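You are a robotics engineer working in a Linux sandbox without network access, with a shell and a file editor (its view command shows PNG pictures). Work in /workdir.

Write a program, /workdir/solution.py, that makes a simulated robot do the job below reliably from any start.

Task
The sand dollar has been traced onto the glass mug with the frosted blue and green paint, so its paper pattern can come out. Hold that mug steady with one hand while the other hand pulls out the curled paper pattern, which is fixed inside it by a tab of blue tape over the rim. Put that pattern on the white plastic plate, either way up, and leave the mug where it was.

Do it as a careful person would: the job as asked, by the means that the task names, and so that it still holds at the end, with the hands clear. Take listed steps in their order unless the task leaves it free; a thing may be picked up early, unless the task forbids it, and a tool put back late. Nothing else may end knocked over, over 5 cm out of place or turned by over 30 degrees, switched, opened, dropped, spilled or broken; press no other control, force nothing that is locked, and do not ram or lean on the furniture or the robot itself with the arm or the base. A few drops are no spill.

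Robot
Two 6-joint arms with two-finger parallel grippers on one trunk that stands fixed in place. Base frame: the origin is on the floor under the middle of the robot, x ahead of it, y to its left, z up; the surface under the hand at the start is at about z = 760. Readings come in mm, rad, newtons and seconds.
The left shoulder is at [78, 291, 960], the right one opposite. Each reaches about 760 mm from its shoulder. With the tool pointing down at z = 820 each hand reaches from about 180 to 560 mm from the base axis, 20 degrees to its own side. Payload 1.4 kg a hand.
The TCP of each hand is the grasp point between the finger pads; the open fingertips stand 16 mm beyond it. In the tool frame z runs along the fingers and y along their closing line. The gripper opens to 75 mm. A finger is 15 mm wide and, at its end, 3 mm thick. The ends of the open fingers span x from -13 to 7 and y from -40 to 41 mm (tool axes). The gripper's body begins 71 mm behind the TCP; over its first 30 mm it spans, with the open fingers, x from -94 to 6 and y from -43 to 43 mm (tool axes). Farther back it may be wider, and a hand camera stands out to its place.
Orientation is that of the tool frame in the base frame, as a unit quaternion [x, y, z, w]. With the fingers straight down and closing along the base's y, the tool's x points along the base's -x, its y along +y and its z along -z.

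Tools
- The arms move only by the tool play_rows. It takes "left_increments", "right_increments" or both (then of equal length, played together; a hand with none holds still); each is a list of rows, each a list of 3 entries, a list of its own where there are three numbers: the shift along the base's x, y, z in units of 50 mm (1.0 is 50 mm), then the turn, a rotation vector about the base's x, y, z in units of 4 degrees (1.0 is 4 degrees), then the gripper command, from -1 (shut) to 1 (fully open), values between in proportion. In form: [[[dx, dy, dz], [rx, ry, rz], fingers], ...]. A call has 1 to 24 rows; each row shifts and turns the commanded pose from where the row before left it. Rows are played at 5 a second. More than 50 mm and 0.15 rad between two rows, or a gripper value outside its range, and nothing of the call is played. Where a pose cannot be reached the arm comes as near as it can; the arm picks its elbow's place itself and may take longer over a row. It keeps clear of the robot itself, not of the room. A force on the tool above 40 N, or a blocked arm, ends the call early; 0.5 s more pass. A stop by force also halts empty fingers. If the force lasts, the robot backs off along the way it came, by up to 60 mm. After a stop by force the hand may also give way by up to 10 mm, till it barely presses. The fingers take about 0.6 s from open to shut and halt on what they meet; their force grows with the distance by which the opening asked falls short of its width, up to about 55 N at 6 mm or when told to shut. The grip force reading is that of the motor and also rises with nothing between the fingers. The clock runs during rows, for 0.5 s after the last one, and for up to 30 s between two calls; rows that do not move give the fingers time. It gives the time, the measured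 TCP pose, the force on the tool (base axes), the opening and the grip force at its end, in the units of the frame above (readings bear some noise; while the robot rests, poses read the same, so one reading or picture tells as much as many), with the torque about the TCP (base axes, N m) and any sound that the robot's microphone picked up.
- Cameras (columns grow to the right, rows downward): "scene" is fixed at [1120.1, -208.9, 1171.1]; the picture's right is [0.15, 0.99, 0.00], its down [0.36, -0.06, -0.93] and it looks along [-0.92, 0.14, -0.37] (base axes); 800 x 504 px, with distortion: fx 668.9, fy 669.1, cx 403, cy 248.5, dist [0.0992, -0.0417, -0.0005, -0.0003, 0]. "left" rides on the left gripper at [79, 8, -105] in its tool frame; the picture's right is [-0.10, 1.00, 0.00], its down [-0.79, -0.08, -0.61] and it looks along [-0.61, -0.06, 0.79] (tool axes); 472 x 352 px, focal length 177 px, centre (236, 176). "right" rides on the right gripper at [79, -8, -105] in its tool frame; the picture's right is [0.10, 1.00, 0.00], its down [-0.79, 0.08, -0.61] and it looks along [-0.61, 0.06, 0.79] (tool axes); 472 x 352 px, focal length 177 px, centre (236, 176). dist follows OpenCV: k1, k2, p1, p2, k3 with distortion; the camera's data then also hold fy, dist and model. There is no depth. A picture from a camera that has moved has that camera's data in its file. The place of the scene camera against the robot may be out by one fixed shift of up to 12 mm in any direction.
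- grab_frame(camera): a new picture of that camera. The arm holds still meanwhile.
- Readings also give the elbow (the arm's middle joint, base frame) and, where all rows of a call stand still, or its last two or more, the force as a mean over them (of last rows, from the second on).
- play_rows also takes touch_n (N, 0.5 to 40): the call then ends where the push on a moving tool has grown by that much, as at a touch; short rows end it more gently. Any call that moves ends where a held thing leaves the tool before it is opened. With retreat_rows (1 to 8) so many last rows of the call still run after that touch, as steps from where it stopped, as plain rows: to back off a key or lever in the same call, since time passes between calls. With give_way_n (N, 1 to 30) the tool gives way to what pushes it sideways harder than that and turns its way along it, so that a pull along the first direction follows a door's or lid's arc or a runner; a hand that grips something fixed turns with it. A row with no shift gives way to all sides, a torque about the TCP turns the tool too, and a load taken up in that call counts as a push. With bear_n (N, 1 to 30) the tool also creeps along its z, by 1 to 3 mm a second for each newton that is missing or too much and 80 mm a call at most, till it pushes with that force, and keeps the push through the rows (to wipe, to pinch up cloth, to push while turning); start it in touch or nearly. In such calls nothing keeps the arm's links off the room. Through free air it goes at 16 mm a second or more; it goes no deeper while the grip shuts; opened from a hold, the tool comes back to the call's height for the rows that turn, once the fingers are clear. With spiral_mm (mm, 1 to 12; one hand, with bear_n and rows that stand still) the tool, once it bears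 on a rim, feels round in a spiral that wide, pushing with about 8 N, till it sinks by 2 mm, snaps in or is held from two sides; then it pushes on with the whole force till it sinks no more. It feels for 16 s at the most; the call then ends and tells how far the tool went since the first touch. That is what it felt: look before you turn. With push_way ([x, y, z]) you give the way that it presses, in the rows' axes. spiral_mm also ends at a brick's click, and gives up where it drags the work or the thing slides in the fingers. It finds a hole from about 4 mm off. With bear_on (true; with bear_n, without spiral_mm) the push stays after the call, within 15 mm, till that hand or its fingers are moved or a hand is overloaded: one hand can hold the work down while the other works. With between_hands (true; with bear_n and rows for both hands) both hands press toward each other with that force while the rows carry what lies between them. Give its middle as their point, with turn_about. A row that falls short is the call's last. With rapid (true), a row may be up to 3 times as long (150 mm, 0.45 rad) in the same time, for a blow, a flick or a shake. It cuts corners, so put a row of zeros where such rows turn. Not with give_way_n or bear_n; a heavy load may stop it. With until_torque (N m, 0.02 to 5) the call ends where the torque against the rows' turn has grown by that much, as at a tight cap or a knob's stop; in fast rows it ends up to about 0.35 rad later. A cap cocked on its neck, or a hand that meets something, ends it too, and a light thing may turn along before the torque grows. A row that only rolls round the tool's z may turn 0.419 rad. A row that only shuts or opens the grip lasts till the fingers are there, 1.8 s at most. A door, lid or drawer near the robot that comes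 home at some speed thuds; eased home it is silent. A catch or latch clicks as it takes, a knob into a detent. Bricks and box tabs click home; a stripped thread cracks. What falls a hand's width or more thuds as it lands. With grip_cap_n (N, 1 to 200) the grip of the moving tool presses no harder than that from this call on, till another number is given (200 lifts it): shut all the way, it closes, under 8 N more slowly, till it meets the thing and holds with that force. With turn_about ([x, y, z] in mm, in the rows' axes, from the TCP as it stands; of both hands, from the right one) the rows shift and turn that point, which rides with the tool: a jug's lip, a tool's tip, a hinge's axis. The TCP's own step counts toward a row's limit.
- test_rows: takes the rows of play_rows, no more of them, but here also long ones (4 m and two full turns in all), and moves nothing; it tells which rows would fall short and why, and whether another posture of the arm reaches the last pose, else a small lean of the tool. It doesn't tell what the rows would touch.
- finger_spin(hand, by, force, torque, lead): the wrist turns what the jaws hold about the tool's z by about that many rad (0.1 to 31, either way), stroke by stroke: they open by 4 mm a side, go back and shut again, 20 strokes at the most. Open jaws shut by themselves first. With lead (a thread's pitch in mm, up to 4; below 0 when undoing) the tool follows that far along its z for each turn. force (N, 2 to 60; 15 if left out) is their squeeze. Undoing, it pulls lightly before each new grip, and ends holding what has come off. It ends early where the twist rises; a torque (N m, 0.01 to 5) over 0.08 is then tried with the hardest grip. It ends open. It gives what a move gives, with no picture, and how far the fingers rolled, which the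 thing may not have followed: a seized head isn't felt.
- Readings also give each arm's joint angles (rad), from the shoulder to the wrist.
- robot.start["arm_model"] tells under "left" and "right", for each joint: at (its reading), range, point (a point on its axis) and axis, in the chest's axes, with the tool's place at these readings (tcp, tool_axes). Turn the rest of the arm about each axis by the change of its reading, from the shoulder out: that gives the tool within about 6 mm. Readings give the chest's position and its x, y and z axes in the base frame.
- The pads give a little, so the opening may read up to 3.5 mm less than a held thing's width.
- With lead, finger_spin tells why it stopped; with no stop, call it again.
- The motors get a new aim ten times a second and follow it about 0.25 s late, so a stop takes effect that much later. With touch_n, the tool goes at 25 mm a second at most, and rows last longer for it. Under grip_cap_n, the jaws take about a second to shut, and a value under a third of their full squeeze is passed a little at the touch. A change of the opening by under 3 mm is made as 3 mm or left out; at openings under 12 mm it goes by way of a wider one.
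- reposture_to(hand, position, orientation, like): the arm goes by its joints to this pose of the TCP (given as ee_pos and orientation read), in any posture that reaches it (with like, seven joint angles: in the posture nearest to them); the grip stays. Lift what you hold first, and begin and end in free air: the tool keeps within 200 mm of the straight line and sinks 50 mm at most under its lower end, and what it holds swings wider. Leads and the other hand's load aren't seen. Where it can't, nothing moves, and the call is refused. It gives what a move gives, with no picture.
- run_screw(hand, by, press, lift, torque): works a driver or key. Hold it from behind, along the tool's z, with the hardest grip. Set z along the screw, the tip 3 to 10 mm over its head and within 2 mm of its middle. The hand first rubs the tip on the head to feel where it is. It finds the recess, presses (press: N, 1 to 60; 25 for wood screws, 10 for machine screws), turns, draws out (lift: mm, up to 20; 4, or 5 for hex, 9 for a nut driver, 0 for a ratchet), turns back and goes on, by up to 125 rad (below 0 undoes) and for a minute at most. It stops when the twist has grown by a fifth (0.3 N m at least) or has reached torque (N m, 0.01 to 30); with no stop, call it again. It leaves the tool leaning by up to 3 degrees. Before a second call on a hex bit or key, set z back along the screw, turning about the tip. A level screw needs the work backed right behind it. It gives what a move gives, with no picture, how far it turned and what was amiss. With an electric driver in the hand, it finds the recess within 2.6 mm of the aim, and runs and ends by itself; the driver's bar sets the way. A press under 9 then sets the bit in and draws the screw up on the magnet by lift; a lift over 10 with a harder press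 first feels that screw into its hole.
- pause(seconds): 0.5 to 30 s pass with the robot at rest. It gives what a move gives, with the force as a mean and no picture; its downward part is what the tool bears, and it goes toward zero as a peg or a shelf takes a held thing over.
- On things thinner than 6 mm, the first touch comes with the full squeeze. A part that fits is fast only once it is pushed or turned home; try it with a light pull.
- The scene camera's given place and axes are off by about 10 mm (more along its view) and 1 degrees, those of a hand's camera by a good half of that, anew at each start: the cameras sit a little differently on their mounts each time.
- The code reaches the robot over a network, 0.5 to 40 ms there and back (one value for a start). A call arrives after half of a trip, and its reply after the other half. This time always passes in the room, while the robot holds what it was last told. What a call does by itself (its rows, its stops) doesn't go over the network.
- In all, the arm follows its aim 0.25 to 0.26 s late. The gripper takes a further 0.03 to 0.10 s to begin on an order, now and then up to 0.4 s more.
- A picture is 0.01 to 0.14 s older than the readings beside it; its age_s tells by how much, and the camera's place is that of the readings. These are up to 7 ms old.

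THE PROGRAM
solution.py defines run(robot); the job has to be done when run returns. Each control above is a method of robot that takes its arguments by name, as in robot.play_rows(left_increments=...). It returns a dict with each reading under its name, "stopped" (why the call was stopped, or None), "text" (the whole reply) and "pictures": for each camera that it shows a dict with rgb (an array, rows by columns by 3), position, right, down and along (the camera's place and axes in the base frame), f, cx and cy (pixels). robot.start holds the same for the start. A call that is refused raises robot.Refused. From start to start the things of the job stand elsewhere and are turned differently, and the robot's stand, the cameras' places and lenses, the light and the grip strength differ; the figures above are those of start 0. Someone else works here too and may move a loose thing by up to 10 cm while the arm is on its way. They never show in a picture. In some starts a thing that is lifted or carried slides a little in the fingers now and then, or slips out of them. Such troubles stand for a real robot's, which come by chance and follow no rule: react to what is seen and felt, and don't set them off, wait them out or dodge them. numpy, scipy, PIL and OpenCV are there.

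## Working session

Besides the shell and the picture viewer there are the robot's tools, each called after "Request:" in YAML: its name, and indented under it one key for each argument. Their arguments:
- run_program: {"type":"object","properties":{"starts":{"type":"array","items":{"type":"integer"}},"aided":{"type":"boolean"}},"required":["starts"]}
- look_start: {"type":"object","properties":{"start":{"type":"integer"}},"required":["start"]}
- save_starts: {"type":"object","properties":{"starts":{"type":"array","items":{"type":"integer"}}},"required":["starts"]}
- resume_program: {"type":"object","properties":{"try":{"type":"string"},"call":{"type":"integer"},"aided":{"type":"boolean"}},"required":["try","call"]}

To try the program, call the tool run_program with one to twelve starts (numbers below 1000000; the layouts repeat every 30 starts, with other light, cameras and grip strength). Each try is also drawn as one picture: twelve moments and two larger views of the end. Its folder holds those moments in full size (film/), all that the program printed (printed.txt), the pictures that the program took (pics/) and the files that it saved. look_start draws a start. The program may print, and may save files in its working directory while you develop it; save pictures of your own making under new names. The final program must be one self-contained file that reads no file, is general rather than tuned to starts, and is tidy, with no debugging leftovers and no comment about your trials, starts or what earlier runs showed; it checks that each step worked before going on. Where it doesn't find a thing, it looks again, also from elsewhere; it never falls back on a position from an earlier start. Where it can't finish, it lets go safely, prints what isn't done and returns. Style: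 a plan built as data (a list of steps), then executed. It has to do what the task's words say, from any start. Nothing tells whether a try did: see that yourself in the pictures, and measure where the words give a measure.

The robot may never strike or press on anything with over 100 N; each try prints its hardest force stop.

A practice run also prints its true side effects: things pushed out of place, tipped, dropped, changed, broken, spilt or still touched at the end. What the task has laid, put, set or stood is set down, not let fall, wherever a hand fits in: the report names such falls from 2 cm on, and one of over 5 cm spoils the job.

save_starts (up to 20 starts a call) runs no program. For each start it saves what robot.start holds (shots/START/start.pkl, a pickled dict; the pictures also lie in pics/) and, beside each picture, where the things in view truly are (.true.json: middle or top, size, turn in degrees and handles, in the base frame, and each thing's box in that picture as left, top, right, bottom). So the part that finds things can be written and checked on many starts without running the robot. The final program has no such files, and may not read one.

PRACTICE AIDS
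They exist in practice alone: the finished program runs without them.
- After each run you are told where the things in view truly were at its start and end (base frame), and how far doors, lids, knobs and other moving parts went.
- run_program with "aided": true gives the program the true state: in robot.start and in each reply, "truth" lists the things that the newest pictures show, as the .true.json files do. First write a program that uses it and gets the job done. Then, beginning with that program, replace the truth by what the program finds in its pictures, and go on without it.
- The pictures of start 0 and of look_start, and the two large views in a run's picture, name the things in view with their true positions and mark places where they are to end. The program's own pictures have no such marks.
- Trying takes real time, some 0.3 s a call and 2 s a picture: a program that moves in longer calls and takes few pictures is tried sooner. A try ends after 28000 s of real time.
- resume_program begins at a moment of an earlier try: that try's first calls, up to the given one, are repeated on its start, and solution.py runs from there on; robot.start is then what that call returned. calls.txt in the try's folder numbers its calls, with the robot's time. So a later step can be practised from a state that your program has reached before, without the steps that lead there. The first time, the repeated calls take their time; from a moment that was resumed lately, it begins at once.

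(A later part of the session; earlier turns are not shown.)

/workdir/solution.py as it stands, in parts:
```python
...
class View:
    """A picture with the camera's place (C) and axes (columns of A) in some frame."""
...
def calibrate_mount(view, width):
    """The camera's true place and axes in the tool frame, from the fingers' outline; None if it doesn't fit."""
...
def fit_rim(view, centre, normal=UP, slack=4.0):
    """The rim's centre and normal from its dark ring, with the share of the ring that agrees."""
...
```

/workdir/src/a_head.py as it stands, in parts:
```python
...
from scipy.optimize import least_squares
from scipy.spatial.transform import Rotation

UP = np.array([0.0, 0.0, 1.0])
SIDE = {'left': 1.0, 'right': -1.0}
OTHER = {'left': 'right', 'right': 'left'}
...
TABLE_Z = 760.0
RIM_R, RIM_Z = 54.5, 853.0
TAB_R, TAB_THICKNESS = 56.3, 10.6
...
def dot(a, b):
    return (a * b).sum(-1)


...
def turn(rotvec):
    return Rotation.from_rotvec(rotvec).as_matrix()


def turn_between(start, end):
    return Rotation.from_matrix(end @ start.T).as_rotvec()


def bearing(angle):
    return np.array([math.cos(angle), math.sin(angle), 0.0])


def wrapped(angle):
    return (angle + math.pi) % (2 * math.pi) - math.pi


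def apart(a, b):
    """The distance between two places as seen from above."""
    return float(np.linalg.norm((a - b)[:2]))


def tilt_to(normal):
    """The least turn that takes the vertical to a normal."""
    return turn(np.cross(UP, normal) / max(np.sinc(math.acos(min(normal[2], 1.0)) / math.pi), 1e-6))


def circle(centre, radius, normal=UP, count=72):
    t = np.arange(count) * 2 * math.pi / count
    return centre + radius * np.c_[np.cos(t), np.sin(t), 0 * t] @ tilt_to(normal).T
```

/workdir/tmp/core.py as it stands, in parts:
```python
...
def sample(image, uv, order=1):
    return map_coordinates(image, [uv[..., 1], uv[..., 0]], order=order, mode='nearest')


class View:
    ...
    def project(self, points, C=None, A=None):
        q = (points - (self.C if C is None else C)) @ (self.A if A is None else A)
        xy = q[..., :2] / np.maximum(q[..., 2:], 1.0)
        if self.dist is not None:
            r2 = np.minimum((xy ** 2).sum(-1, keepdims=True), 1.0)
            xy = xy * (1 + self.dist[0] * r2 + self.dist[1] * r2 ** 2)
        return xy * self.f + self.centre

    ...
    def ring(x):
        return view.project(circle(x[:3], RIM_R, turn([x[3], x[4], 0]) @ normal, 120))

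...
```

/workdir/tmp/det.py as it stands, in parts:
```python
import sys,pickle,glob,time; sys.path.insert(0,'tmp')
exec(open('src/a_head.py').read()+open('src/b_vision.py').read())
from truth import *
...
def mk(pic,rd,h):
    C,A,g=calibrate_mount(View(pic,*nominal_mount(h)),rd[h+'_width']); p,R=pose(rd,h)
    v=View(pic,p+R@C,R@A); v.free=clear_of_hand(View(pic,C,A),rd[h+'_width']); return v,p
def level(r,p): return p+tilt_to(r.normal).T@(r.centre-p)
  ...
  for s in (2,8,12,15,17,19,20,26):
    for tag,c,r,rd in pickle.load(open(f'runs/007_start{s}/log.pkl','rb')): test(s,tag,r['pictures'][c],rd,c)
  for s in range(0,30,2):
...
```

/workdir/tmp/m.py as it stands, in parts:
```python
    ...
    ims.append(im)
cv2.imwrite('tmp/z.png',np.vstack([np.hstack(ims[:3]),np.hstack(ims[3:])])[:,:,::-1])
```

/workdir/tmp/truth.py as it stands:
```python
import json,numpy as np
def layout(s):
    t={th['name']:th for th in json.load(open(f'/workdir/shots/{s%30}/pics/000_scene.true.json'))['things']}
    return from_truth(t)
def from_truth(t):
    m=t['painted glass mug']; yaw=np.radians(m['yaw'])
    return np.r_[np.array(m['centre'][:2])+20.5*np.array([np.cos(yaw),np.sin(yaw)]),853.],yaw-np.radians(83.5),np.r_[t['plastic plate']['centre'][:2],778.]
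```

```bash
cd /workdir; cat > tmp/n.py <<'EOF'
import sys; sys.path.insert(0,'tmp')
from det import *
ims=[]
def add(s,pic,rd,h):
    mug,tab,plate=layout(s); v,p=mk(pic,rd,h)
    rs=[r for r in rims_in(v,(270,-480),(660,560)) if np.linalg.norm(level(r,p)-mug)<35]
    if not rs: return
    r=rs[0]; c=v.project(r.centre+tilt_to(r.normal)@bearing(tab)*55); k=8; x0,y0=int(c[0])-18,int(c[1])-15
    if x0<0 or y0<0 or x0+36>472 or y0+30>352: return
    im=cv2.resize(v.rgb[y0:y0+30,x0:x0+36,::-1].clip(0,255).astype(np.uint8),None,fx=k,fy=k,interpolation=cv2.INTER_CUBIC)
    for rad,hh,col in ((54.5,0,(0,255,0)),(56,4,(0,0,255))):
        for u in v.project(circle(r.centre+hh*r.normal,rad,r.normal,120)): cv2.circle(im,(int((u[0]-x0+.5)*k),int((u[1]-y0+.5)*k)),1,col,-1)
    t=tab_on(v,r); cv2.putText(im,'%d %s'%(s,'-' if t is None else '%.0f'%math.degrees(wrapped(t-tab))),(4,16),0,.6,(0,255,255),2); ims.append(im)
for s in (2,8,12,15,17,19,20,26):
    for tag,c,r,rd in pickle.load(open(f'runs/007_start{s}/log.pkl','rb')): add(s,r['pictures'][c],rd,c)
ims=ims[:20]
while len(ims)%5: ims.append(ims[0]*0)
cv2.imwrite('tmp/z.png',np.vstack([np.hstack(ims[i:i+5]) for i in range(0,len(ims),5)]))
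EOF
python tmp/n.py
```

```text
(no output)
```

View /workdir/tmp/z.png

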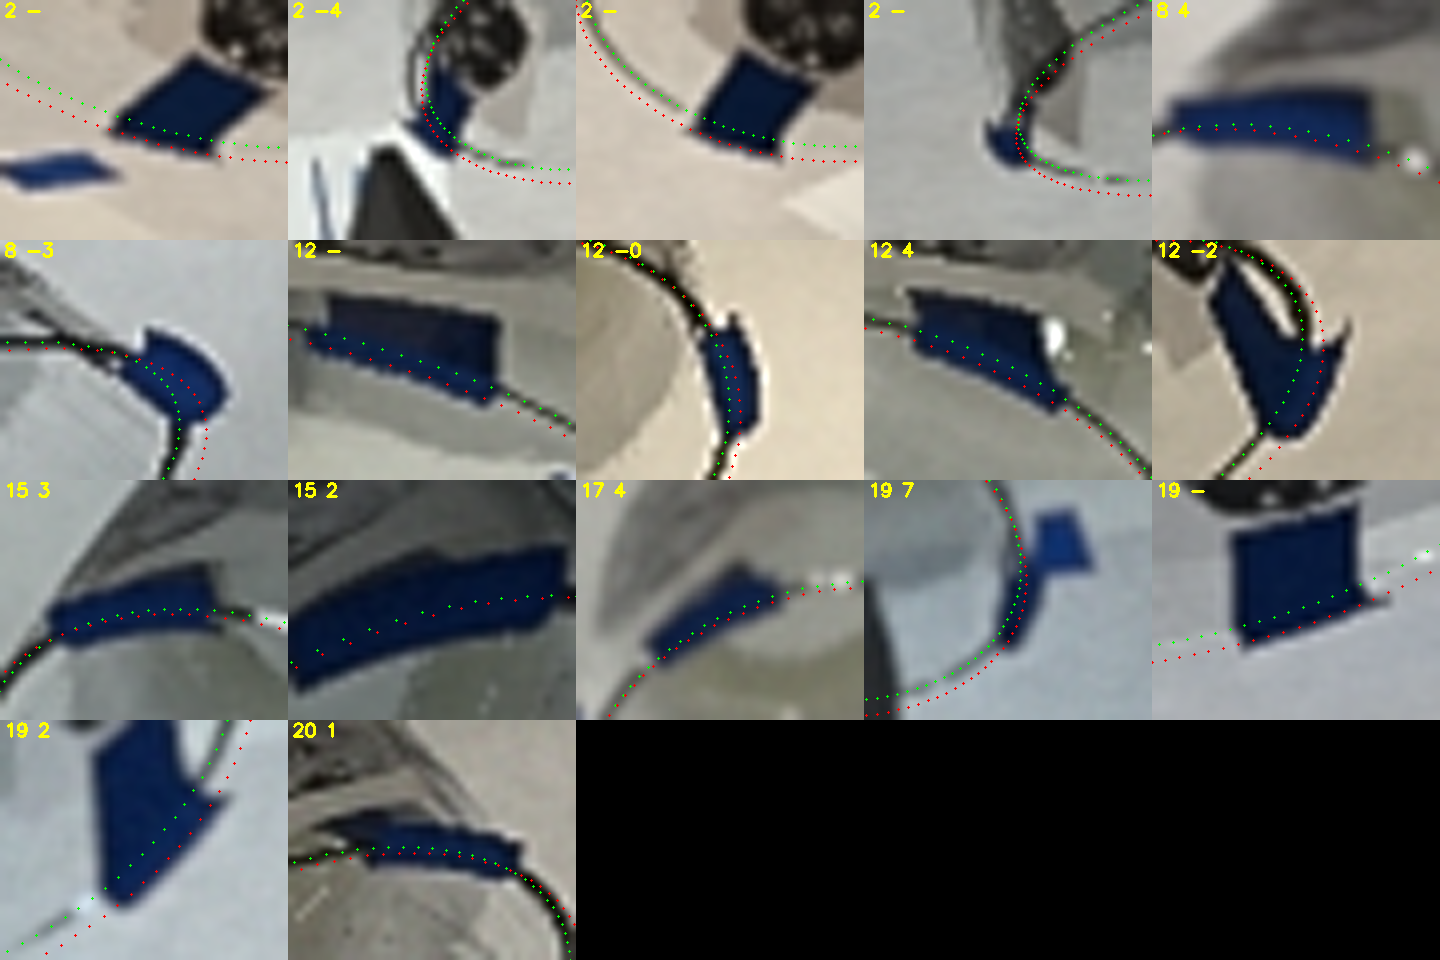

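```bash
cd /workdir; python - <<'EOF'
s=open('src/b_vision.py').read()
a=s.index('def tab_on'); b=s.index('def plates_in')
s=s[:a]+'''def tab_on(view, ring):
    """The bearing of the tab of blue tape on a rim, or None."""
    count = 720
    tape = blur(view.blue, 0.8) * view.free

    def tape_at(radius, height):
        return sample(tape, view.project(circle(ring.centre + height * ring.normal, radius, ring.normal, count)))

    cover = tape_at(55.5, 1.5) > 0.3
    beside = (tape_at(70, 10) + tape_at(45, 16)) / 2
    first = int(np.argmin(cover))
    change = np.diff(np.r_[np.roll(cover, -first), False].astype(int))
    tabs = []
    for a, b in zip(np.nonzero(change > 0)[0] + 1 + first, np.nonzero(change < 0)[0] + 1 + first):
        length = (b - a) * 2 * math.pi / count * TAB_R
        if 18 < length < 46:
            tabs.append((abs(length - 28) / 10 + beside[np.arange(a, b) % count].mean() * 3, (a + b - 1) * math.pi / count))
    return min(tabs)[1] if tabs else None


'''+s[b:]
open('src/b_vision.py','w').write(s)
EOF
python tmp/det.py
```

```text
2 a l vis 1.0 [11.  6. -4.] 0.64 t3; | vis 0.3
2 a r vis 0.8 [  7.   3. -22.] 0.55 t-2; [-168. -253.   48.] 0.37 t-; | vis 1.0 [-1. -2. -5.] 0.94 n[6. 2.];
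2 b l vis 1.0 [ 5.  8. -5.] 0.73 t4; [-135. -109.   69.] 0.46 t-; | vis 1.0 [10. 16. -9.] 0.78 n[2. 1.];
2 b r vis 1.0 [  8.   9. -17.] 0.62 t-; [-149. -302.   52.] 0.37 t-; | vis 1.0 [-0.  2. -6.] 0.93 n[ 6. -1.];
8 a l vis 1.0 [ 8.  1. -3.] 0.70 t5; | vis 0.0
8 a r vis 1.0 [23. -4.  1.] 0.64 t-8; [ -78. -368.    4.] 0.41 t-; | vis 0.7 [-3.  5.  1.] 0.61 n[ 0. -1.];
8 b l vis 1.0 [ 3.  3. -3.] 0.91 t3; [ -78. -228.   65.] 0.39 t-; | vis 0.7 [ 13.  11. -11.] 0.58 n[2. 0.];
8 b r vis 0.0 [ -77. -415.    9.] 0.44 t-; | vis 0.7 [11. -4.  2.] 0.66 n[ 1. -2.];
12 a l vis 0.6 [26.  6. -3.] 0.33 t5; [-16.  37. -89.] 0.27 t158; | vis 0.0
12 a r vis 1.0 [ 3. -1. -2.] 0.81 t-3; | vis 0.7 [ 0.  4. -0.] 0.68 n[2. 0.];
12 b l vis 1.0 [13.  6. -3.] 0.67 t4; [-94.  -2.  42.] 0.40 t-; | vis 0.7 [ 40. -28. -41.] 0.58 n[4. 2.];
12 b r vis 1.0 [ 8. -2. -2.] 0.70 t-4; [ -92. -215.    1.] 0.56 t-; | vis 0.7 [2. 0. 1.] 0.72 n[ 1. -0.];
15 a l vis 1.0 [ 3.  3. -2.] 0.65 t4; [ -49. -195.   65.] 0.35 t-; | vis 0.5 [ 16. -42. -13.] 0.44 n[-2. -4.];
15 a r vis 0.6 [-2. -7.  3.] 0.47 t-; | vis 1.0 [-1. -0.  1.] 0.88 n[0. 0.];
15 b l vis 1.0 [1. 1. 0.] 0.78 t2; [ -56. -244.   64.] 0.43 t-; | vis 1.0 [ 0.  8. -1.] 0.69 n[ 0. -0.];
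15 b r vis 0.0 [246.  74.   9.] 0.27 t-; | vis 1.0 [-4. -3. -2.] 0.86 n[-0. -0.];
17 a l vis 1.0 [ 3. -0.  3.] 0.70 t3; [-135. -173.   75.] 0.40 t-; | vis 0.8 [6. 5. 0.] 0.69 n[-3.  2.];
17 a r vis 0.3 [-120. -355.    6.] 0.52 t-; [219.  75. -83.] 0.30 t-; | vis 1.0 [-3. -6.  1.] 0.99 n[-1.  0.];
17 b l vis 0.5 [ -7. -15.  19.] 0.37 t6; [214.  -1.  -8.] 0.30 t-21; | vis 0.6 [-1. -4. 10.] 0.66 n[-2.  5.];
17 b r vis 0.0 [-145. -473.   70.] 0.35 t-; [ 185. -752.  -10.] 0.29 t-; | vis 0.5 [-8. -9. 16.] 0.42 n[0. 3.];
19 a l vis 0.9 [5. 1. 3.] 0.64 t4; [5. 1. 3.] 0.63 t4; | vis 0.4
19 a r vis 1.0 [11. -3. -2.] 0.72 t-1; [-101. -365.    2.] 0.31 t-; | vis 1.0 [-0. -3.  1.] 0.94 n[ 2. -2.];
19 b l vis 1.0 [ -3. -10.   9.] 0.72 t0; [ 48. -44. -26.] 0.40 t34; | vis 1.0 [ 24. -41.  16.] 0.60 n[ 1. -3.];
19 b r vis 0.2 [ 320.  183. -103.] 0.33 t-; | vis 1.0 [ 3. -6. -3.] 0.80 n[ 0. -3.];
20 a l vis 1.0 [ 4. -3.  1.] 0.53 t-0; [ 4. -3.  1.] 0.52 t-0; | vis 1.0 [-5.  3.  3.] 0.86 n[-3. -0.];
20 a r vis 0.0 [-114. -502.   67.] 0.42 t-; [ 226. -199.  -88.] 0.28 t1; | vis 1.0 [ 1. -7. -2.] 0.88 n[-2. -0.];
20 b l vis 0.0 [ -89. -384.    6.] 0.42 t-; [ 253. -145.  -15.] 0.26 t-; | vis 0.9 [-2. -5.  8.] 0.93 n[-3.  1.];
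20 b r vis 0.0 [-122. -581.   77.] 0.42 t-; [-123. -581.   78.] 0.42 t-; | vis 0.7 [ 5. -6.  2.] 0.67 n[-1.  2.];
26 a l vis 0.4 [ 0. -1. -1.] 0.36 t-; [ 427.  260. -173.] 0.31 t-; | vis 0.0
26 a r vis 0.4 [ 7. -0. -0.] 0.38 t-; | vis 0.7 [ 0. -0. -1.] 0.59 n[ 3. -0.];
26 b l vis 0.2 [  43. -152.   67.] 0.34 t-; | vis 0.8 [  3. -15.   9.] 0.46 n[ 2. -3.];
26 b r vis 0.0 [  45. -325.    4.] 0.33 t-; | vis 0.7
0 s l vis 0.8 [ 0. -1. -0.] 0.53 t0; [-142. -156.   80.] 0.47 t-; | vis 1.0 [-11.  10.  -2.] 0.78 n[3. 1.];
0 s r vis 1.0 [-20.  12.   2.] 0.59 t1; | vis 0.9 [ 6. 12.  5.] 0.87 n[ 2. -1.];
2 s l vis 0.4 [   8.  -14. -154.] 0.29 t-; | vis 0.0
2 s r vis 0.0 [-218. -260.   57.] 0.44 t-; [-203. -265.   49.] 0.39 t-; | vis 0.5 [-7. -3.  1.] 0.57 n[5. 2.];
4 s l vis 1.0 [-2. -7. -0.] 0.66 t1; | vis 1.0 [-17.   4.  -1.] 0.87 n[2. 2.];
4 s r vis 0.5 [-147. -271.   72.] 0.54 t-; [-146. -272.   69.] 0.39 t-; | vis 0.9 [-13. -12.   0.] 0.77 n[4. 0.];
6 s l vis 0.9 [2. 4. 1.] 0.85 t0; [ -65. -172.   59.] 0.46 t-; | vis 0.6 [-14.  10.  -8.] 0.62 n[3. 0.];
6 s r vis 1.0 [11. -2. -1.] 0.68 t2; [ -42. -320.   11.] 0.45 t-; | vis 1.0 [-1.  2.  1.] 0.96 n[1. 2.];
8 s l vis 0.4 [-22.  88. -74.] 0.39 t-; [-11.  50. -33.] 0.36 t-; | vis 0.0
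8 s r vis 1.0 [19. -4.  1.] 0.63 t-8; [ -84. -365.   -1.] 0.40 t-; | vis 0.9 [-7.  5. -2.] 0.93 n[0. 0.];
10 s l vis 1.0 [ 1. -7. -1.] 0.77 t1; [-118. -189.   66.] 0.37 t-; | vis 0.8 [ -2. -12.  -3.] 0.61 n[ 2. -1.];
10 s r vis 0.5 [-11.   5.   1.] 0.41 t-; [207. 400.  -2.] 0.38 t-; | vis 0.6 [-2.  7. -3.] 0.63 n[ 0. -0.];
12 s l vis 0.4 [ 55.  28. -47.] 0.36 t-; [101. -80. -71.] 0.32 t-; | vis 0.0
12 s r vis 0.5 [ 12.  -1. -18.] 0.47 t-; | vis 0.9 [-1. -3.  4.] 0.87 n[ 2. -0.];
14 s l vis 0.0 | vis 0.0
14 s r vis 1.0 [ 7.  2. -3.] 0.68 t-0; | vis 0.9 [-4.  2.  3.] 0.88 n[-2. -1.];
16 s l vis 0.8 [-3. -9. -2.] 0.50 t-1; [-114. -122.   86.] 0.42 t-; | vis 1.0 [-15.  -2.  -0.] 0.83 n[-1.  3.];
16 s r vis 0.2 | vis 0.9 [-1. -3.  3.] 0.81 n[3. 0.];
18 s l vis 0.1 | vis 0.0
18 s r vis 1.0 [ 3. -0. -2.] 0.62 t3; [ -57. -281.   52.] 0.43 t-; | vis 0.9 [-2. -1.  2.] 0.88 n[2. 0.];
20 s l vis 0.2 [-179. -265.   31.] 0.37 t-; | vis 0.6 [ 13. -16. -26.] 0.45 n[1. 1.];
20 s r vis 0.6 [-185. -387.   73.] 0.42 t-; [-197. -384.   79.] 0.37 t-; | vis 0.7 [-7.  5.  5.] 0.72 n[-2. -1.];
22 s l vis 0.2 [ 256.  -12. -129.] 0.28 t-; | vis 0.0
22 s r vis 0.5 | vis 0.8 [1. 4. 2.] 0.83 n[2. 1.];
24 s l vis 0.9 [-4. -1. -0.] 0.81 t-0; [ -57. -132.   55.] 0.36 t-; | vis 0.5 [-16.   9.  -2.] 0.42 n[2. 1.];
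24 s r vis 0.7 [ -90. -262.   48.] 0.45 t-; [ 9. -4. -6.] 0.34 t-3; | vis 0.9 [-0. -5.  3.] 0.73 n[4. 1.];
26 s l vis 0.0 [ 413. -110. -111.] 0.28 t-; | vis 0.0
26 s r vis 1.0 [ 6. -1. -2.] 0.61 t-3; [ -13. -280.   43.] 0.41 t-; | vis 0.9 [-5. -2.  1.] 0.82 n[3. 0.];
28 s l vis 0.0 | vis 0.0
28 s r vis 1.0 [-1. -0. -6.] 0.64 t2; | vis 0.9 [-2.  1.  1.] 0.81 n[1. 2.];
```

```bash
cd /workdir; cat > src/c_arms.py <<'EOF'


# ------------------------------------------------------------------ the arms' geometry

UPPER_ARM, FOREARM, FOREARM_SKEW = 264.0, math.hypot(245, 60), math.atan2(60, 245)
WRIST_LINK, TOOL_LENGTH, TOOL_OFFSET = 74.0, 166.3, 44.0
JOINT_LOW = np.array([-1.9, -0.9, 0.45, -1.45, -1.40, -1.97])
JOINT_HIGH = np.array([1.9, 1.9, 2.75, 1.44, 1.40, 1.97])
PARKED = {hand: np.array([0.6 * s, 0.05, 1.5, 1.35, 0.0, 0.0]) for hand, s in SIDE.items()}

# Balls (x, y, z, radius in the tool frame) that cover fingers, gripper, wrist and camera.
HAND_BALLS = np.array(
    [[x, s * y, z, r] for s in (-1, 1) for x, y, z, r in (
        (0, 14, 9, 8), (-7, 15, -10, 13), (-6, 21, -36, 15), (-30, 19, -34, 15),
        (-10, 27, -66, 20), (-44, 27, -66, 20), (-78, 27, -66, 20))]
    + [[-44, 0, z, 33] for z in (-100, -135, -170)]
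    + [[-84, 0, -95, 20], [0, 0, -72, 14], [10, 0, -117, 11], [45, 0, -117, 11], [88, 0, -115, 23]], float)
BALL_RADII = np.r_[HAND_BALLS[:, 3], 42, 38, 48, 60, 40, 36, 36, 36, 36]


def base_of(hand):
    return np.array([60.0, 300.0 * SIDE[hand], 960.0])


def joints_for(hand, p, R):
    """Joint angles (base yaw, shoulder, elbow, wrist pitch, wrist yaw, roll) for one tool pose or many."""
    wrist = p - TOOL_OFFSET * R[..., 0] - TOOL_LENGTH * R[..., 2] - base_of(hand)
    yaw = np.arctan2(wrist[..., 1], wrist[..., 0])
    out = np.stack([np.cos(yaw), np.sin(yaw), 0 * yaw], -1)
    z = R[..., 2]
    pitch = np.arctan2(dot(z, out), z[..., 2]) % (2 * math.pi)
    swing = np.arcsin(np.clip(dot(z, np.cross(UP, out)), -1, 1))
    rest = np.cos(pitch)[..., None] * out - np.sin(pitch)[..., None] * UP
    roll = np.arctan2(dot(np.cross(rest, R[..., 0]), z), dot(rest, R[..., 0]))
    r = dot(wrist, out) - WRIST_LINK * np.sin(pitch) - 20
    h = wrist[..., 2] - WRIST_LINK * np.cos(pitch)
    bend = np.arccos(np.clip((r * r + h * h - UPPER_ARM ** 2 - FOREARM ** 2) / (2 * UPPER_ARM * FOREARM), -1, 1))
    shoulder = np.arctan2(r, h) - np.arctan2(FOREARM * np.sin(bend), UPPER_ARM + FOREARM * np.cos(bend))
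    elbow = bend + FOREARM_SKEW
    return np.stack([yaw, shoulder, elbow, pitch - shoulder - elbow, swing, roll], -1)


def joint_room(q):
    """How far the nearest joint stays from the limit that the plans keep to."""
    return np.minimum(q - JOINT_LOW, JOINT_HIGH - q).min(-1)


def arm_at(hand, q):
    """The tool's place and axes, and the centres of the balls that cover the arm, for one row of joint angles or many."""
    yaw, shoulder, elbow, wrist_pitch, swing, roll = (q[..., k, None] for k in range(6))
    out = np.concatenate([np.cos(yaw), np.sin(yaw), 0 * yaw], -1)

    def pitched(angle):
        return np.sin(angle) * out + np.cos(angle) * UP

    pitch = shoulder + elbow + wrist_pitch
    at_shoulder = base_of(hand) + 20 * out
    at_elbow = at_shoulder + UPPER_ARM * pitched(shoulder)
    at_pitch = at_elbow + FOREARM * pitched(shoulder + elbow - FOREARM_SKEW)
    at_wrist = at_pitch + WRIST_LINK * pitched(pitch)
    rest = pitched(pitch + math.pi / 2)
    z = np.cos(swing) * pitched(pitch) + np.sin(swing) * np.cross(UP, out)
    x = np.cos(roll) * rest + np.sin(roll) * np.cross(z, rest)
    R = np.stack([x, np.cross(z, x), z], -1)
    p = at_wrist + TOOL_OFFSET * x + TOOL_LENGTH * z
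    heel = at_elbow + 60 * pitched(shoulder + elbow - math.pi / 2)
    links = [at_wrist - 55 * rest, (at_wrist + at_pitch) / 2, at_pitch, at_elbow, (at_shoulder + at_elbow) / 2]
    links += [heel + t * (at_pitch - heel) for t in (0.2, 0.4, 0.6, 0.8)]
    hand_balls = p[..., None, :] + HAND_BALLS[:, :3] @ np.swapaxes(R, -1, -2)
    return p, R, np.concatenate([hand_balls, np.stack(links, -2)], -2)


def arm_gap(a, b, radii=BALL_RADII):
    """The least gap between some balls and those of an arm."""
    squares = dot(a, a)[..., :, None] + dot(b, b)[..., None, :] - 2 * a @ np.swapaxes(b, -1, -2)
    return (np.sqrt(np.maximum(squares, 0)) - radii[:, None] - BALL_RADII).min((-1, -2))


def drum_gap(balls, centre, radius, top, radii=BALL_RADII):
    """The least gap between balls and an upright drum that stands on the table."""
    aside = np.linalg.norm(balls[..., :2] - centre[:2], axis=-1) - radius
    above = balls[..., 2] - top
    outside = np.hypot(np.maximum(aside, 0), np.maximum(above, 0)) + np.minimum(np.maximum(aside, above), 0)
    return (outside - radii).min(-1)


def table_gap(balls, radii=BALL_RADII):
    return (balls[..., 2] - radii).min(-1) - TABLE_Z


def trunk_gap(balls):
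    """The least gap between the balls of hand and wrist and the bench that carries the arms."""
    count = len(HAND_BALLS) + 3
    beyond = np.maximum(np.abs(balls[..., :count, :] - [30, 0, 750]) - [125, 390, 250], 0)
    return (np.linalg.norm(beyond, axis=-1) - BALL_RADII[:count]).min(-1)


def find_route(start, goal, gaps, margins):
    """The corners of a short way through joint space along which each of the gaps keeps its margin, or None.

    Where start or goal lie closer to something than its margin, that much has to do."""
    needs = np.minimum(margins, gaps(np.array([start, goal])).min(0) - 3)

    def clear(a, b):
        return (gaps(np.linspace(a, b, 4 + int(np.abs(b - a).max() / 0.04))) >= needs).all()

    if clear(start, goal):
        return np.array([start, goal])
    random = np.random.default_rng(0)
    scatter = random.normal(size=(600, 6)) * random.uniform(0.05, 0.6, (600, 1))
    vias = np.clip(start + random.uniform(0, 1, (600, 1)) * (goal - start) + scatter, JOINT_LOW, JOINT_HIGH)
    vias = vias[(gaps(vias) >= needs).all(1)]
    vias = vias[np.argsort(np.linalg.norm(vias - start, axis=1) + np.linalg.norm(vias - goal, axis=1))]
    from_start, to_goal = [], []
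    for via in vias:
        first, second = clear(start, via), clear(via, goal)
        if first and second:
            return np.array([start, via, goal])
        from_start += [via] * int(first)
        to_goal += [via] * int(second)
    pairs = ((a, b) for a in from_start[:20] for b in to_goal[:20])
    return next((np.array([start, a, b, goal]) for a, b in pairs if clear(a, b)), None)
EOF
cat > src/d_plan.py <<'EOF'


# ------------------------------------------------------------------ choosing the grips

TAB_DEPTH, HOLD_DEPTH = 7.0, 18.0
FINGER_EDGE = np.array([[6, 0, 16], [-5, 0, 15.5], [-12, 0, 8], [-21, 0, -3], [-34, 0, -18], [6, 0, -40]], float)

# A grip on the rim: the tool's place and axes in the mug's frame, whose x points from the rim's middle to the tab.
Grip = namedtuple('Grip', 'p R depth strain')
Roles = namedtuple('Roles', 'cost holder hold puller pinch')


def rim_grip(angle, way, lean, radius, depth, easy_lean):
    """The grip whose jaws straddle the rim at an angle from the tab, leaning along the rim; angles in degrees."""
    outward = bearing(math.radians(angle))
    y = way * outward
    R = turn(-math.radians(lean) * y) @ np.c_[np.cross(y, -UP), y, -UP]
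    edge = FINGER_EDGE @ R.T
    edge = np.concatenate([np.linspace(a, b, 20) for a, b in zip(edge, np.roll(edge, -1, 0))])
    height = 1 - depth - edge[:, 2].min()
    along = np.cross(UP, y)
    sunk = edge[edge[:, 2] + height <= 1] @ along
    strain = (max(lean - easy_lean, 0) / 22) ** 2 + (min(lean, 0) / 15) ** 2
    return Grip(radius * outward + height * UP - along * (sunk.min() + sunk.max()) / 2, R, depth, strain)


PINCHES = [rim_grip(0, way, lean, TAB_R, TAB_DEPTH, 12) for way in (-1, 1) for lean in range(-12, 55, 6)]
HOLDS = [rim_grip(angle, way, lean, RIM_R, HOLD_DEPTH, 22)
         for angle in range(95, 231, 15) for way in (-1, 1) for lean in range(-10, 63, 8)]


def grip_pose(mug, grip, rise=0.0):
    frame = tilt_to(mug.normal) @ turn(mug.tab * UP)
    return mug.centre + frame @ (grip.p + rise * UP), frame @ grip.R


def grip_options(hand, mug, grips, rises):
    """For each grip on an upright mug: its strain, endless if it is out of reach at some rise, and the arm's balls."""
    frame = turn(mug.tab * UP)
    p = np.array([grip.p for grip in grips]) @ frame.T + mug.centre
    R = frame @ np.array([grip.R for grip in grips])
    q = joints_for(hand, p[:, None] + np.array(rises)[:, None] * UP, R[:, None])
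    balls = arm_at(hand, q)[2]
    room = joint_room(q).min(1)
    usable = (room > 0) & (trunk_gap(balls).min(1) > 15) & (table_gap(balls).min(1) > 25)
    return np.where(usable, np.array([grip.strain for grip in grips]) + np.maximum(0.1 - room, 0) * 8, np.inf), balls


def choose_roles(mug, plate):
    """Which hand holds, which pulls, and where each grips; None if the hands can't both work at the mug."""
    choices = []
    for puller in SIDE:
        holder = OTHER[puller]
        far = apart(plate, base_of(puller))
        pinch_strain, pinch_balls = grip_options(puller, mug, PINCHES, (0, 45, 90))
        hold_strain, hold_balls = grip_options(holder, mug, HOLDS, (0, 60))
        i, j = np.nonzero(np.isfinite(pinch_strain[:, None] + hold_strain))
        if far > 770 or not len(i):
            continue
        gap = arm_gap(pinch_balls[i], hold_balls[j, :1]).min(1)
        cost = pinch_strain[i] + hold_strain[j] + (np.maximum(45 - gap, 0) / 15) ** 2 + np.where(gap < 18, np.inf, 0)
        cost += (puller == 'left') * 0.5 + max(far - 680, 0) / 40
        k = cost.argmin()
        if np.isfinite(cost[k]):
            choices.append(Roles(cost[k], holder, HOLDS[j[k]], puller, PINCHES[i[k]]))
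    return min(choices, key=lambda roles: roles.cost, default=None)
EOF
cat > src/e_robot.py <<'EOF'


# ------------------------------------------------------------------ moving

class Trouble(Exception):
    """A step didn't work."""


class Arms:
    """The robot's two arms and their cameras."""

    def __init__(self, robot):
        self.robot, self.readings = robot, robot.start
        self.openings = {hand: 75.0 for hand in SIDE}
        self.mounts = {hand: nominal_mount(hand) + (0.0,) for hand in SIDE}
        self.mug = None
        self.loads = {hand: np.zeros((0, 4)) for hand in SIDE}

    def pose(self, hand):
        return (np.array(self.readings[hand + '_ee_pos'], float),
                Rotation.from_quat(self.readings[hand + '_orientation']).as_matrix())

    def joints(self, hand):
        return joints_for(hand, *self.pose(hand))

    def width(self, hand):
        return self.readings[hand + '_width']

    def view(self, hand, picture=None):
        """What a hand's camera sees; its mount is measured anew till the fingers' outline fits well."""
        picture = picture or self.robot.grab_frame(camera=hand)['pictures'][hand]
        if self.mounts[hand][2] < 0.9 and self.width(hand) > 60:
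            measured = calibrate_mount(View(picture, *nominal_mount(hand)), self.width(hand))
            if measured[2] > max(self.mounts[hand][2], 0.6):
                self.mounts[hand] = measured
        (p, R), (place, axes, _) = self.pose(hand), self.mounts[hand]
        view = View(picture, p + R @ place, R @ axes)
        view.free = clear_of_hand(View(picture, place, axes), self.width(hand))
        return view

    def play(self, hand, steps, **options):
        """Play shifts and turns of a tool."""
        rows = [[(shift / 50).tolist(), (np.degrees(rotvec) / 4).tolist(), self.openings[hand] / 37.5 - 1]
                for shift, rotvec in steps]
        for first in range(0, len(rows), 24):
            try:
                self.readings = self.robot.play_rows(**{hand + '_increments': rows[first:first + 24]}, **options)
            except self.robot.Refused as refusal:
                raise Trouble(f'the {hand} arm refused to move: {refusal}') from None
            if self.readings['stopped']:
                raise Trouble(self.readings['stopped'])

    def follow(self, hand, places, axes, pace, **options):
        """Move along closely spaced poses that begin at the present one, at up to a pace in mm a row."""
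        turns = Rotation.from_matrix(axes)
        lengths = np.maximum(np.linalg.norm(np.diff(places, axis=0), axis=1), 280 * (turns[1:] * turns[:-1].inv()).magnitude())
        along = np.r_[0, np.cumsum(lengths + 1e-6)]
        count = math.ceil(along[-1] / pace)
        shares = np.ones(1) if count == 1 else np.r_[0.5, np.ones(count - 1), 0.5]
        stops = np.clip(np.r_[0, np.cumsum(shares)] / shares.sum(), 0, 1) * along[-1]
        places = np.stack([np.interp(stops, along, column) for column in places.T], 1)
        turns = Slerp(along, turns)(stops)
        self.play(hand, list(zip(np.diff(places, axis=0), (turns[1:] * turns[:-1].inv()).as_rotvec())), **options)

    def move(self, hand, p, R, pace=20, **options):
        """Move in a straight line."""
        here, axes = self.pose(hand)
        self.follow(hand, np.array([here, p]), np.array([axes, R]), pace, **options)

    def shift(self, hand, by, pace=20, **options):
        p, R = self.pose(hand)
        self.move(hand, p + by, R, pace, **options)

    def settle(self, hand, p, R, within=1.0, pace=15):
        """Move in a straight line, then make up for what the soft joints leave."""
        self.move(hand, p, R, pace)
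        for attempt in range(5):
            here, axes = self.pose(hand)
            skew = np.linalg.norm(turn_between(axes, R))
            if np.linalg.norm(p - here) < within and (skew < 0.03 or attempt > 1):
                break
            self.move(hand, p, R if skew > 0.02 and attempt < 2 else axes, pace)

    def gaps(self, hand, q):
        """The arm's gaps, with what it carries, to the other arm, the mug, the table and the trunk."""
        p, R, balls = arm_at(hand, q)
        load = self.loads[hand]
        loaded = np.concatenate([balls, p[..., None, :] + load[:, :3] @ np.swapaxes(R, -1, -2)], -2)
        radii = np.r_[BALL_RADII, load[:, 3]]
        other = arm_at(OTHER[hand], self.joints(OTHER[hand]))[2]
        mug = drum_gap(loaded, self.mug.centre, 62, RIM_Z + 7, radii) if self.mug else table_gap(loaded, radii)
        return np.stack([arm_gap(loaded, other, radii), mug, table_gap(loaded, radii), trunk_gap(balls)], -1)

    def travel(self, hand, goal, pace=35):
        """Go to joint angles by a way that keeps clear of the other arm and of what stands on the table."""
        corners = find_route(self.joints(hand), goal, lambda q: self.gaps(hand, q), np.array([30, 35, 125, 25]))
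        if corners is None:
            raise Trouble(f'the {hand} arm has no clear way')
        q = np.concatenate([np.linspace(a, b, 30) for a, b in zip(corners, corners[1:])])
        self.follow(hand, *arm_at(hand, q)[:2], pace)

    def grip(self, hand, opening, force=None):
        """Set the fingers' opening and wait for them; gives the opening that they have then."""
        self.openings[hand] = opening
        self.play(hand, [(np.zeros(3), np.zeros(3))] * (7 if force else 3), **({'grip_cap_n': force} if force else {}))
        return self.width(hand)
EOF
sed -i 's/from scipy.spatial.transform import Rotation/from scipy.spatial.transform import Rotation, Slerp/' src/a_head.py
cat > src/x_exp.py <<'EOF'


import pickle
np.set_printoptions(precision=1,suppress=True,linewidth=170)
LOG=[]
def show(arms,tag=''):
    r=arms.readings
    print(tag,'t',r['time_s'],*[(h[0],r[h+'_ee_pos'],r[h+'_force'],r[h+'_width'],r[h+'_grip_force']) for h in SIDE],[l for l in r['text'].split('\n') if not l.startswith(('left','right','chest','time'))])
def truth(robot,cam='scene'):
    r=robot.grab_frame(camera=cam); t={x['name']:x for x in r.get('truth',[])}
    print('   truth',[(k,{a:b for a,b in t[k].items() if a not in('name','box')}) for k in ('painted glass mug','taped pattern') if k in t]); return t
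def measure(arms,hand,mug,wide):
    v=arms.view(hand); LOG.append((hand,v.rgb.astype(np.uint8),v.f,v.middle,v.place,v.axes,mug))
    if wide:
        rs=[r for r in rims_in(v,mug.centre[:2]-60,mug.centre[:2]+60) if apart(r.centre,mug.centre)<40]; ring=rs[0] if rs else fit_rim(v,mug.centre,mug.normal)
    else: ring=fit_rim(v,mug.centre,mug.normal,0.02)
    tab=tab_on(v,ring)
    print('  ring',hand,ring.centre,np.degrees(ring.normal[:2]),'sup %.2f'%ring.support,'tab',tab and round(math.degrees(tab),1),'cam h %.0f'%((v.place-ring.centre)@ring.normal))
    if (v.place-ring.centre)@ring.normal<25 or ring.support<0.3: return mug
    return Mug(ring.centre,ring.normal,mug.tab if tab is None else tab)
def take(arms,hand,mug,grip,opening):
    arms.openings[hand]=opening
    arms.travel(hand,joints_for(hand,*grip_pose(mug,grip,60))); show(arms,'hover')
    mug=measure(arms,hand,mug,True)
    arms.settle(hand,*grip_pose(mug,grip,60),within=3); mug=measure(arms,hand,mug,False)
    arms.settle(hand,*grip_pose(mug,grip,grip.depth+18),within=1.5); mug=measure(arms,hand,mug,False)
    arms.settle(hand,*grip_pose(mug,grip)); m2=measure(arms,hand,mug,False); print('   err',arms.pose(hand)[0]-grip_pose(m2,grip)[0])
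    return mug
def run(robot):
  try:
    arms=Arms(robot)
    for h in SIDE: arms.view(h,robot.start['pictures'][h]); print(arms.mounts[h][2])
    t=truth(robot); m=t['painted glass mug']; yaw=np.radians(m['yaw'])
    mug=Mug(np.r_[np.array(m['centre'][:2])+20.5*np.array([np.cos(yaw),np.sin(yaw)]),853.],UP,yaw-np.radians(83.5)); plate=np.r_[t['plastic plate']['centre'][:2],777.]
    arms.mug=mug; roles=choose_roles(mug,plate); print(roles.holder,roles.puller,roles.cost)
    H,P=roles.holder,roles.puller
    arms.travel(P,PARKED[P])
    mh=take(arms,H,mug,roles.hold,30); arms.grip(H,0,25); show(arms,'held'); truth(robot); measure(arms,H,mh,False)
    mp=take(arms,P,mug,roles.pinch,32); arms.grip(P,0,25); show(arms,'pinched'); truth(robot)
    for d in (5,5,10,20,25,30):
        arms.shift(P,mp.normal*d,8); show(arms,'pull')
    truth(robot); arms.view(P); arms.view(H)
    arms.grip(H,30); arms.shift(H,mh.normal*45); show(arms,'free'); truth(robot)
    arms.travel(H,PARKED[H]); show(arms,'parked'); truth(robot)
  finally: pickle.dump(LOG,open('log.pkl','wb'))
EOF
cat src/[a-e]_*.py src/x_exp.py > solution.py; python -c "import solution"
```

```text
(no output)
```

Request:
run_program:
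  starts: [0,14,7]
  aided: true

```text
start 0: the program crashed; ended at 49 s after 49 calls; force stops 0; side effects: pattern is still touched; picture: runs/008_start0/film.png
truly, at the start (base frame, mm): painted glass mug middle [465.0, 138.0, 807.0], turned -123.0 degrees; taped pattern middle [412.0, 130.0, 822.0], turned -123.0 degrees; plastic plate middle [413.0, -216.0, 769.0], turned -47.0 degrees
truly, at the end (base frame, mm): painted glass mug middle [465.0, 137.0, 807.0], turned -123.0 degrees; taped pattern middle [404.0, 129.0, 895.0], turned -125.0 degrees; plastic plate middle [413.0, -216.0, 769.0], turned -47.0 degrees; masking tape roll middle [741.0, 309.0, 772.0], turned -65.0 degrees; upturned paint cap middle [795.0, 121.0, 768.0], turned -70.0 degrees; primer cap middle [808.0, 271.0, 841.0], turned -6.0 degrees
[56.0, 41.0, 77.0], 'yaw': -125.0, 'tilt': 1, 'foot_top_z': [779.0, 857.0]})]
pull t 36.7 ('l', [502.7, 109.7, 851.0], [0.4, 0.6, 1.4], 6.1, 47.5) ('r', [407.1, 152.7, 870.0], [-1.7, -2.0, -0.6], 9.1, 24.9) []
pull t 37.4 ('l', [502.6, 109.7, 851.0], [0.5, -0.4, 1.4], 6.1, 47.6) ('r', [406.8, 152.9, 870.7], [0.7, 0.4, -1.0], 9.1, 24.7) []
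pull t 38.5 ('l', [502.6, 109.7, 851.0], [0.6, -0.5, 1.2], 6.1, 48.1) ('r', [406.0, 153.2, 876.9], [0.5, 2.1, -2.9], 9.1, 24.9) []
pull t 39.8 ('l', [502.5, 109.7, 851.0], [-0.3, -0.1, 1.4], 6.1, 47.0) ('r', [405.6, 151.3, 893.9], [2.8, 3.2, -2.9], 9.1, 24.6) []
pull t 41.3 ('l', [502.5, 109.7, 851.0], [0.7, -0.5, 2.5], 6.1, 47.4) ('r', [404.3, 150.0, 917.7], [1.0, -0.3, -2.1], 9.1, 24.2) []
pull t 42.8 ('l', [502.5, 109.7, 851.1], [0.7, 0.5, 1.9], 6.1, 47.5) ('r', [401.7, 150.4, 946.6], [-0.5, -0.8, -3.9], 9.1, 24.5) []
   truth [('painted glass mug', {'centre': [464.0, 138.0, 808.0], 'size': [153.0, 112.0, 94.0], 'yaw': -123.0, 'tilt': 2, 'foot_top_z': [759.0, 857.0]}), ('taped pattern', {'centre': [404.0, 129.0, 894.0], 'size': [56.0, 41.0, 77.0], 'yaw': -125.0, 'tilt': 2, 'foot_top_z': [854.0, 933.0]})]
free t 45.5 ('l', [503.6, 110.8, 882.6], [0.0, 0.5, -2.1], 30.1, 0.1) ('r', [401.6, 150.5, 947.6], [1.8, 1.0, -1.2], 9.1, 24.1) []
   truth [('painted glass mug', {'centre': [465.0, 137.0, 807.0], 'size': [153.0, 112.0, 94.0], 'yaw': -123.0, 'tilt': 0, 'foot_top_z': [760.0, 854.0]}), ('taped pattern', {'centre': [404.0, 129.0, 895.0], 'size': [56.0, 41.0, 77.0], 'yaw': -125.0, 'tilt': 2, 'foot_top_z': [855.0, 934.0]})]
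parked t 49.2 ('l', [307.9, 464.9, 1052.5], [5.5, 4.1, 4.4], 30.1, 0.3) ('r', [401.5, 150.6, 948.0], [1.7, 1.0, -1.7], 9.1, 24.4) []
   truth [('painted glass mug', {'centre': [465.0, 137.0, 807.0], 'size': [153.0, 112.0, 94.0], 'yaw': -123.0, 'tilt': 0, 'foot_top_z': [760.0, 854.0]}), ('taped pattern', {'centre': [404.0, 129.0, 895.0], 'size': [56.0, 41.0, 77.0], 'yaw': -125.0, 'tilt': 2, 'foot_top_z': [856.0, 934.0]})]
Traceback (most recent call last):
  File "solution.py", line 619, in run
    finally: pickle.dump(LOG,open('log.pkl','wb'))
             ~~~~~~~~~~~^^^^^^^^^^^^^^^^^^^^^^^^^^
_pickle.PicklingError: Can't pickle <class '<run_path>.Mug'>: import of module '<run_path>' failed

start 14: the program crashed; ended at 45 s after 45 calls; force stops 0; side effects: pattern is still touched; picture: runs/008_start14/film.png
truly, at the start (base frame, mm): painted glass mug middle [353.0, 39.0, 807.0], turned -47.0 degrees; taped pattern middle [348.0, -14.0, 822.0], turned -47.0 degrees; plastic plate middle [407.0, -233.0, 769.0], turned -4.0 degrees; blank glass mug middle [613.0, 631.0, 807.0], turned 70.0 degrees; masking tape roll middle [691.0, 259.0, 772.0], turned -65.0 degrees
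truly, at the end (base frame, mm): painted glass mug middle [355.0, 38.0, 807.0], turned -44.0 degrees; taped pattern middle [344.0, -24.0, 904.0], turned -43.0 degrees; plastic plate middle [407.0, -233.0, 769.0], turned -4.0 degrees
ze': [56.0, 41.0, 77.0], 'yaw': -43.0, 'tilt': 2, 'foot_top_z': [782.0, 861.0]})]
pull t 32.8 ('l', [375.5, 73.9, 853.7], [1.4, 0.0, -0.4], 4.5, 27.3) ('r', [337.9, -12.8, 863.6], [-0.8, 1.6, -1.2], 10.0, 25.0) []
pull t 33.5 ('l', [375.5, 73.9, 853.7], [-0.3, -0.1, 0.0], 4.5, 26.8) ('r', [337.2, -12.6, 865.6], [-3.5, -2.7, -0.9], 10.0, 25.2) []
pull t 34.6 ('l', [375.4, 73.8, 853.7], [0.9, -0.5, 0.4], 4.5, 26.9) ('r', [337.3, -13.3, 872.9], [1.8, 1.3, -2.8], 10.0, 25.4) []
pull t 36.0 ('l', [375.4, 73.8, 853.7], [1.8, 0.3, -0.4], 4.5, 26.9) ('r', [335.9, -14.0, 893.2], [-0.4, -0.7, -1.5], 10.0, 25.3) []
pull t 37.5 ('l', [375.4, 73.8, 853.7], [0.1, -0.9, 0.3], 4.5, 26.8) ('r', [334.5, -15.0, 917.3], [0.5, 0.0, -1.9], 10.0, 25.0) []
pull t 39.0 ('l', [375.5, 73.8, 853.7], [0.3, -0.4, -0.8], 4.5, 26.6) ('r', [330.4, -18.8, 946.9], [0.0, 0.8, -2.0], 9.5, 22.0) []
   truth [('painted glass mug', {'centre': [355.0, 38.0, 807.0], 'size': [153.0, 112.0, 94.0], 'yaw': -44.0, 'tilt': 0, 'foot_top_z': [760.0, 855.0]}), ('taped pattern', {'centre': [343.0, -24.0, 904.0], 'size': [56.0, 41.0, 77.0], 'yaw': -43.0, 'tilt': 9, 'foot_top_z': [862.0, 945.0]})]
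free t 41.8 ('l', [371.1, 77.4, 891.3], [1.0, 0.1, -2.5], 30.5, 0.0) ('r', [330.5, -18.7, 947.1], [0.9, 0.0, -2.9], 9.5, 22.2) []
   truth [('painted glass mug', {'centre': [355.0, 38.0, 807.0], 'size': [153.0, 112.0, 94.0], 'yaw': -44.0, 'tilt': 0, 'foot_top_z': [760.0, 854.0]}), ('taped pattern', {'centre': [344.0, -24.0, 904.0], 'size': [56.0, 41.0, 77.0], 'yaw': -43.0, 'tilt': 9, 'foot_top_z': [863.0, 946.0]})]
parked t 45.4 ('l', [304.1, 461.9, 1046.3], [-1.9, -3.0, -4.7], 30.5, 0.0) ('r', [330.6, -18.7, 947.4], [0.4, -0.5, -2.7], 9.5, 21.4) []
   truth [('painted glass mug', {'centre': [355.0, 38.0, 807.0], 'size': [153.0, 112.0, 94.0], 'yaw': -44.0, 'tilt': 0, 'foot_top_z': [760.0, 854.0]}), ('taped pattern', {'centre': [344.0, -24.0, 904.0], 'size': [56.0, 41.0, 77.0], 'yaw': -43.0, 'tilt': 9, 'foot_top_z': [863.0, 946.0]})]
Traceback (most recent call last):
  File "solution.py", line 619, in run
    finally: pickle.dump(LOG,open('log.pkl','wb'))
             ~~~~~~~~~~~^^^^^^^^^^^^^^^^^^^^^^^^^^
_pickle.PicklingError: Can't pickle <class '<run_path>.Mug'>: import of module '<run_path>' failed

start 7: the program crashed; ended at 50 s after 50 calls; force stops 0; side effects: pattern is still touched; picture: runs/008_start7/film.png
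truly, at the start (base frame, mm): painted glass mug middle [416.0, 249.0, 807.0], turned 151.0 degrees; taped pattern middle [404.0, 301.0, 822.0], turned 151.0 degrees; plastic plate middle [355.0, -153.0, 769.0], turned 24.0 degrees; masking tape roll middle [691.0, 359.0, 772.0], turned -65.0 degrees
truly, at the end (base frame, mm): painted glass mug middle [413.0, 255.0, 807.0], turned 155.0 degrees; taped pattern middle [403.0, 308.0, 909.0], turned 153.0 degrees; plastic plate middle [355.0, -153.0, 769.0], turned 24.0 degrees; masking tape roll middle [691.0, 359.0, 772.0], turned -65.0 degrees; primer cap middle [758.0, 321.0, 841.0], turned -6.0 degrees; primer bottle middle [758.0, 321.0, 803.0], turned -6.0 degrees; stirring stick middle [570.0, -450.0, 761.0], turned -84.0 degrees; upturned paint cap middle [745.0, 171.0, 768.0], turned -70.0 degrees; mixing cup middle [620.0, -335.0, 780.0], turned -90.0 degrees; spare pattern middle [820.0, 317.0, 760.0], its own corners [[781.0, 300.0, 760.0], [819.0, 274.0, 760.0], [859.0, 335.0, 760.0], [821.0, 360.0, 760.0]], 100% lying open
0, 77.0], 'yaw': 153.0, 'tilt': 2, 'foot_top_z': [782.0, 862.0]})]
pull t 33.9 ('l', [412.7, 314.2, 866.9], [-3.4, 0.2, -1.7], 10.2, 21.8) ('r', [343.9, 251.5, 860.9], [-3.0, -3.1, 1.6], 5.8, 23.6) []
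pull t 34.6 ('l', [413.5, 314.9, 870.5], [2.3, -0.8, -1.4], 10.2, 21.8) ('r', [343.9, 251.6, 860.9], [-2.8, -2.4, 0.7], 5.8, 23.5) []
pull t 35.8 ('l', [413.6, 313.7, 877.8], [-0.1, -0.8, -2.5], 10.2, 21.6) ('r', [343.9, 251.6, 861.0], [-2.9, -2.3, 1.6], 5.8, 23.6) []
pull t 37.6 ('l', [413.6, 314.0, 898.7], [0.1, -0.2, -1.4], 9.6, 31.8) ('r', [344.0, 251.6, 861.0], [-2.5, -3.4, 0.6], 5.8, 23.8) []
pull t 39.1 ('l', [414.9, 314.5, 922.5], [-0.8, -0.6, -2.1], 9.6, 31.5) ('r', [344.0, 251.6, 861.0], [-1.5, -3.2, 1.3], 5.8, 24.0) []
pull t 40.6 ('l', [414.6, 315.0, 952.1], [-0.7, -0.8, -2.9], 9.6, 31.4) ('r', [344.0, 251.7, 861.0], [-1.9, -3.5, 1.3], 5.8, 23.6) []
   truth [('painted glass mug', {'centre': [415.0, 254.0, 807.0], 'size': [153.0, 112.0, 94.0], 'yaw': 155.0, 'tilt': 2, 'foot_top_z': [758.0, 857.0]}), ('taped pattern', {'centre': [402.0, 308.0, 909.0], 'size': [56.0, 41.0, 77.0], 'yaw': 153.0, 'tilt': 6, 'foot_top_z': [867.0, 950.0]})]
free t 43.4 ('l', [414.7, 315.1, 952.3], [1.6, 0.0, -1.4], 9.6, 30.8) ('r', [342.5, 246.6, 886.0], [4.1, 4.7, -1.9], 29.8, 0.1) []
   truth [('painted glass mug', {'centre': [413.0, 255.0, 807.0], 'size': [153.0, 112.0, 94.0], 'yaw': 155.0, 'tilt': 0, 'foot_top_z': [760.0, 854.0]}), ('taped pattern', {'centre': [402.0, 308.0, 909.0], 'size': [56.0, 41.0, 77.0], 'yaw': 153.0, 'tilt': 6, 'foot_top_z': [867.0, 951.0]})]
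parked t 49.7 ('l', [414.9, 315.1, 952.6], [0.7, -0.6, -1.7], 9.6, 30.6) ('r', [303.6, -464.8, 1055.5], [2.3, -2.1, 0.9], 29.8, 0.1) []
   truth [('painted glass mug', {'centre': [413.0, 255.0, 807.0], 'size': [153.0, 112.0, 94.0], 'yaw': 155.0, 'tilt': 0, 'foot_top_z': [760.0, 854.0]}), ('taped pattern', {'centre': [403.0, 308.0, 909.0], 'size': [56.0, 41.0, 77.0], 'yaw': 153.0, 'tilt': 7, 'foot_top_z': [868.0, 951.0]})]
Traceback (most recent call last):
  File "solution.py", line 619, in run
    finally: pickle.dump(LOG,open('log.pkl','wb'))
             ~~~~~~~~~~~^^^^^^^^^^^^^^^^^^^^^^^^^^
_pickle.PicklingError: Can't pickle <class '<run_path>.Mug'>: import of module '<run_path>' failed
```

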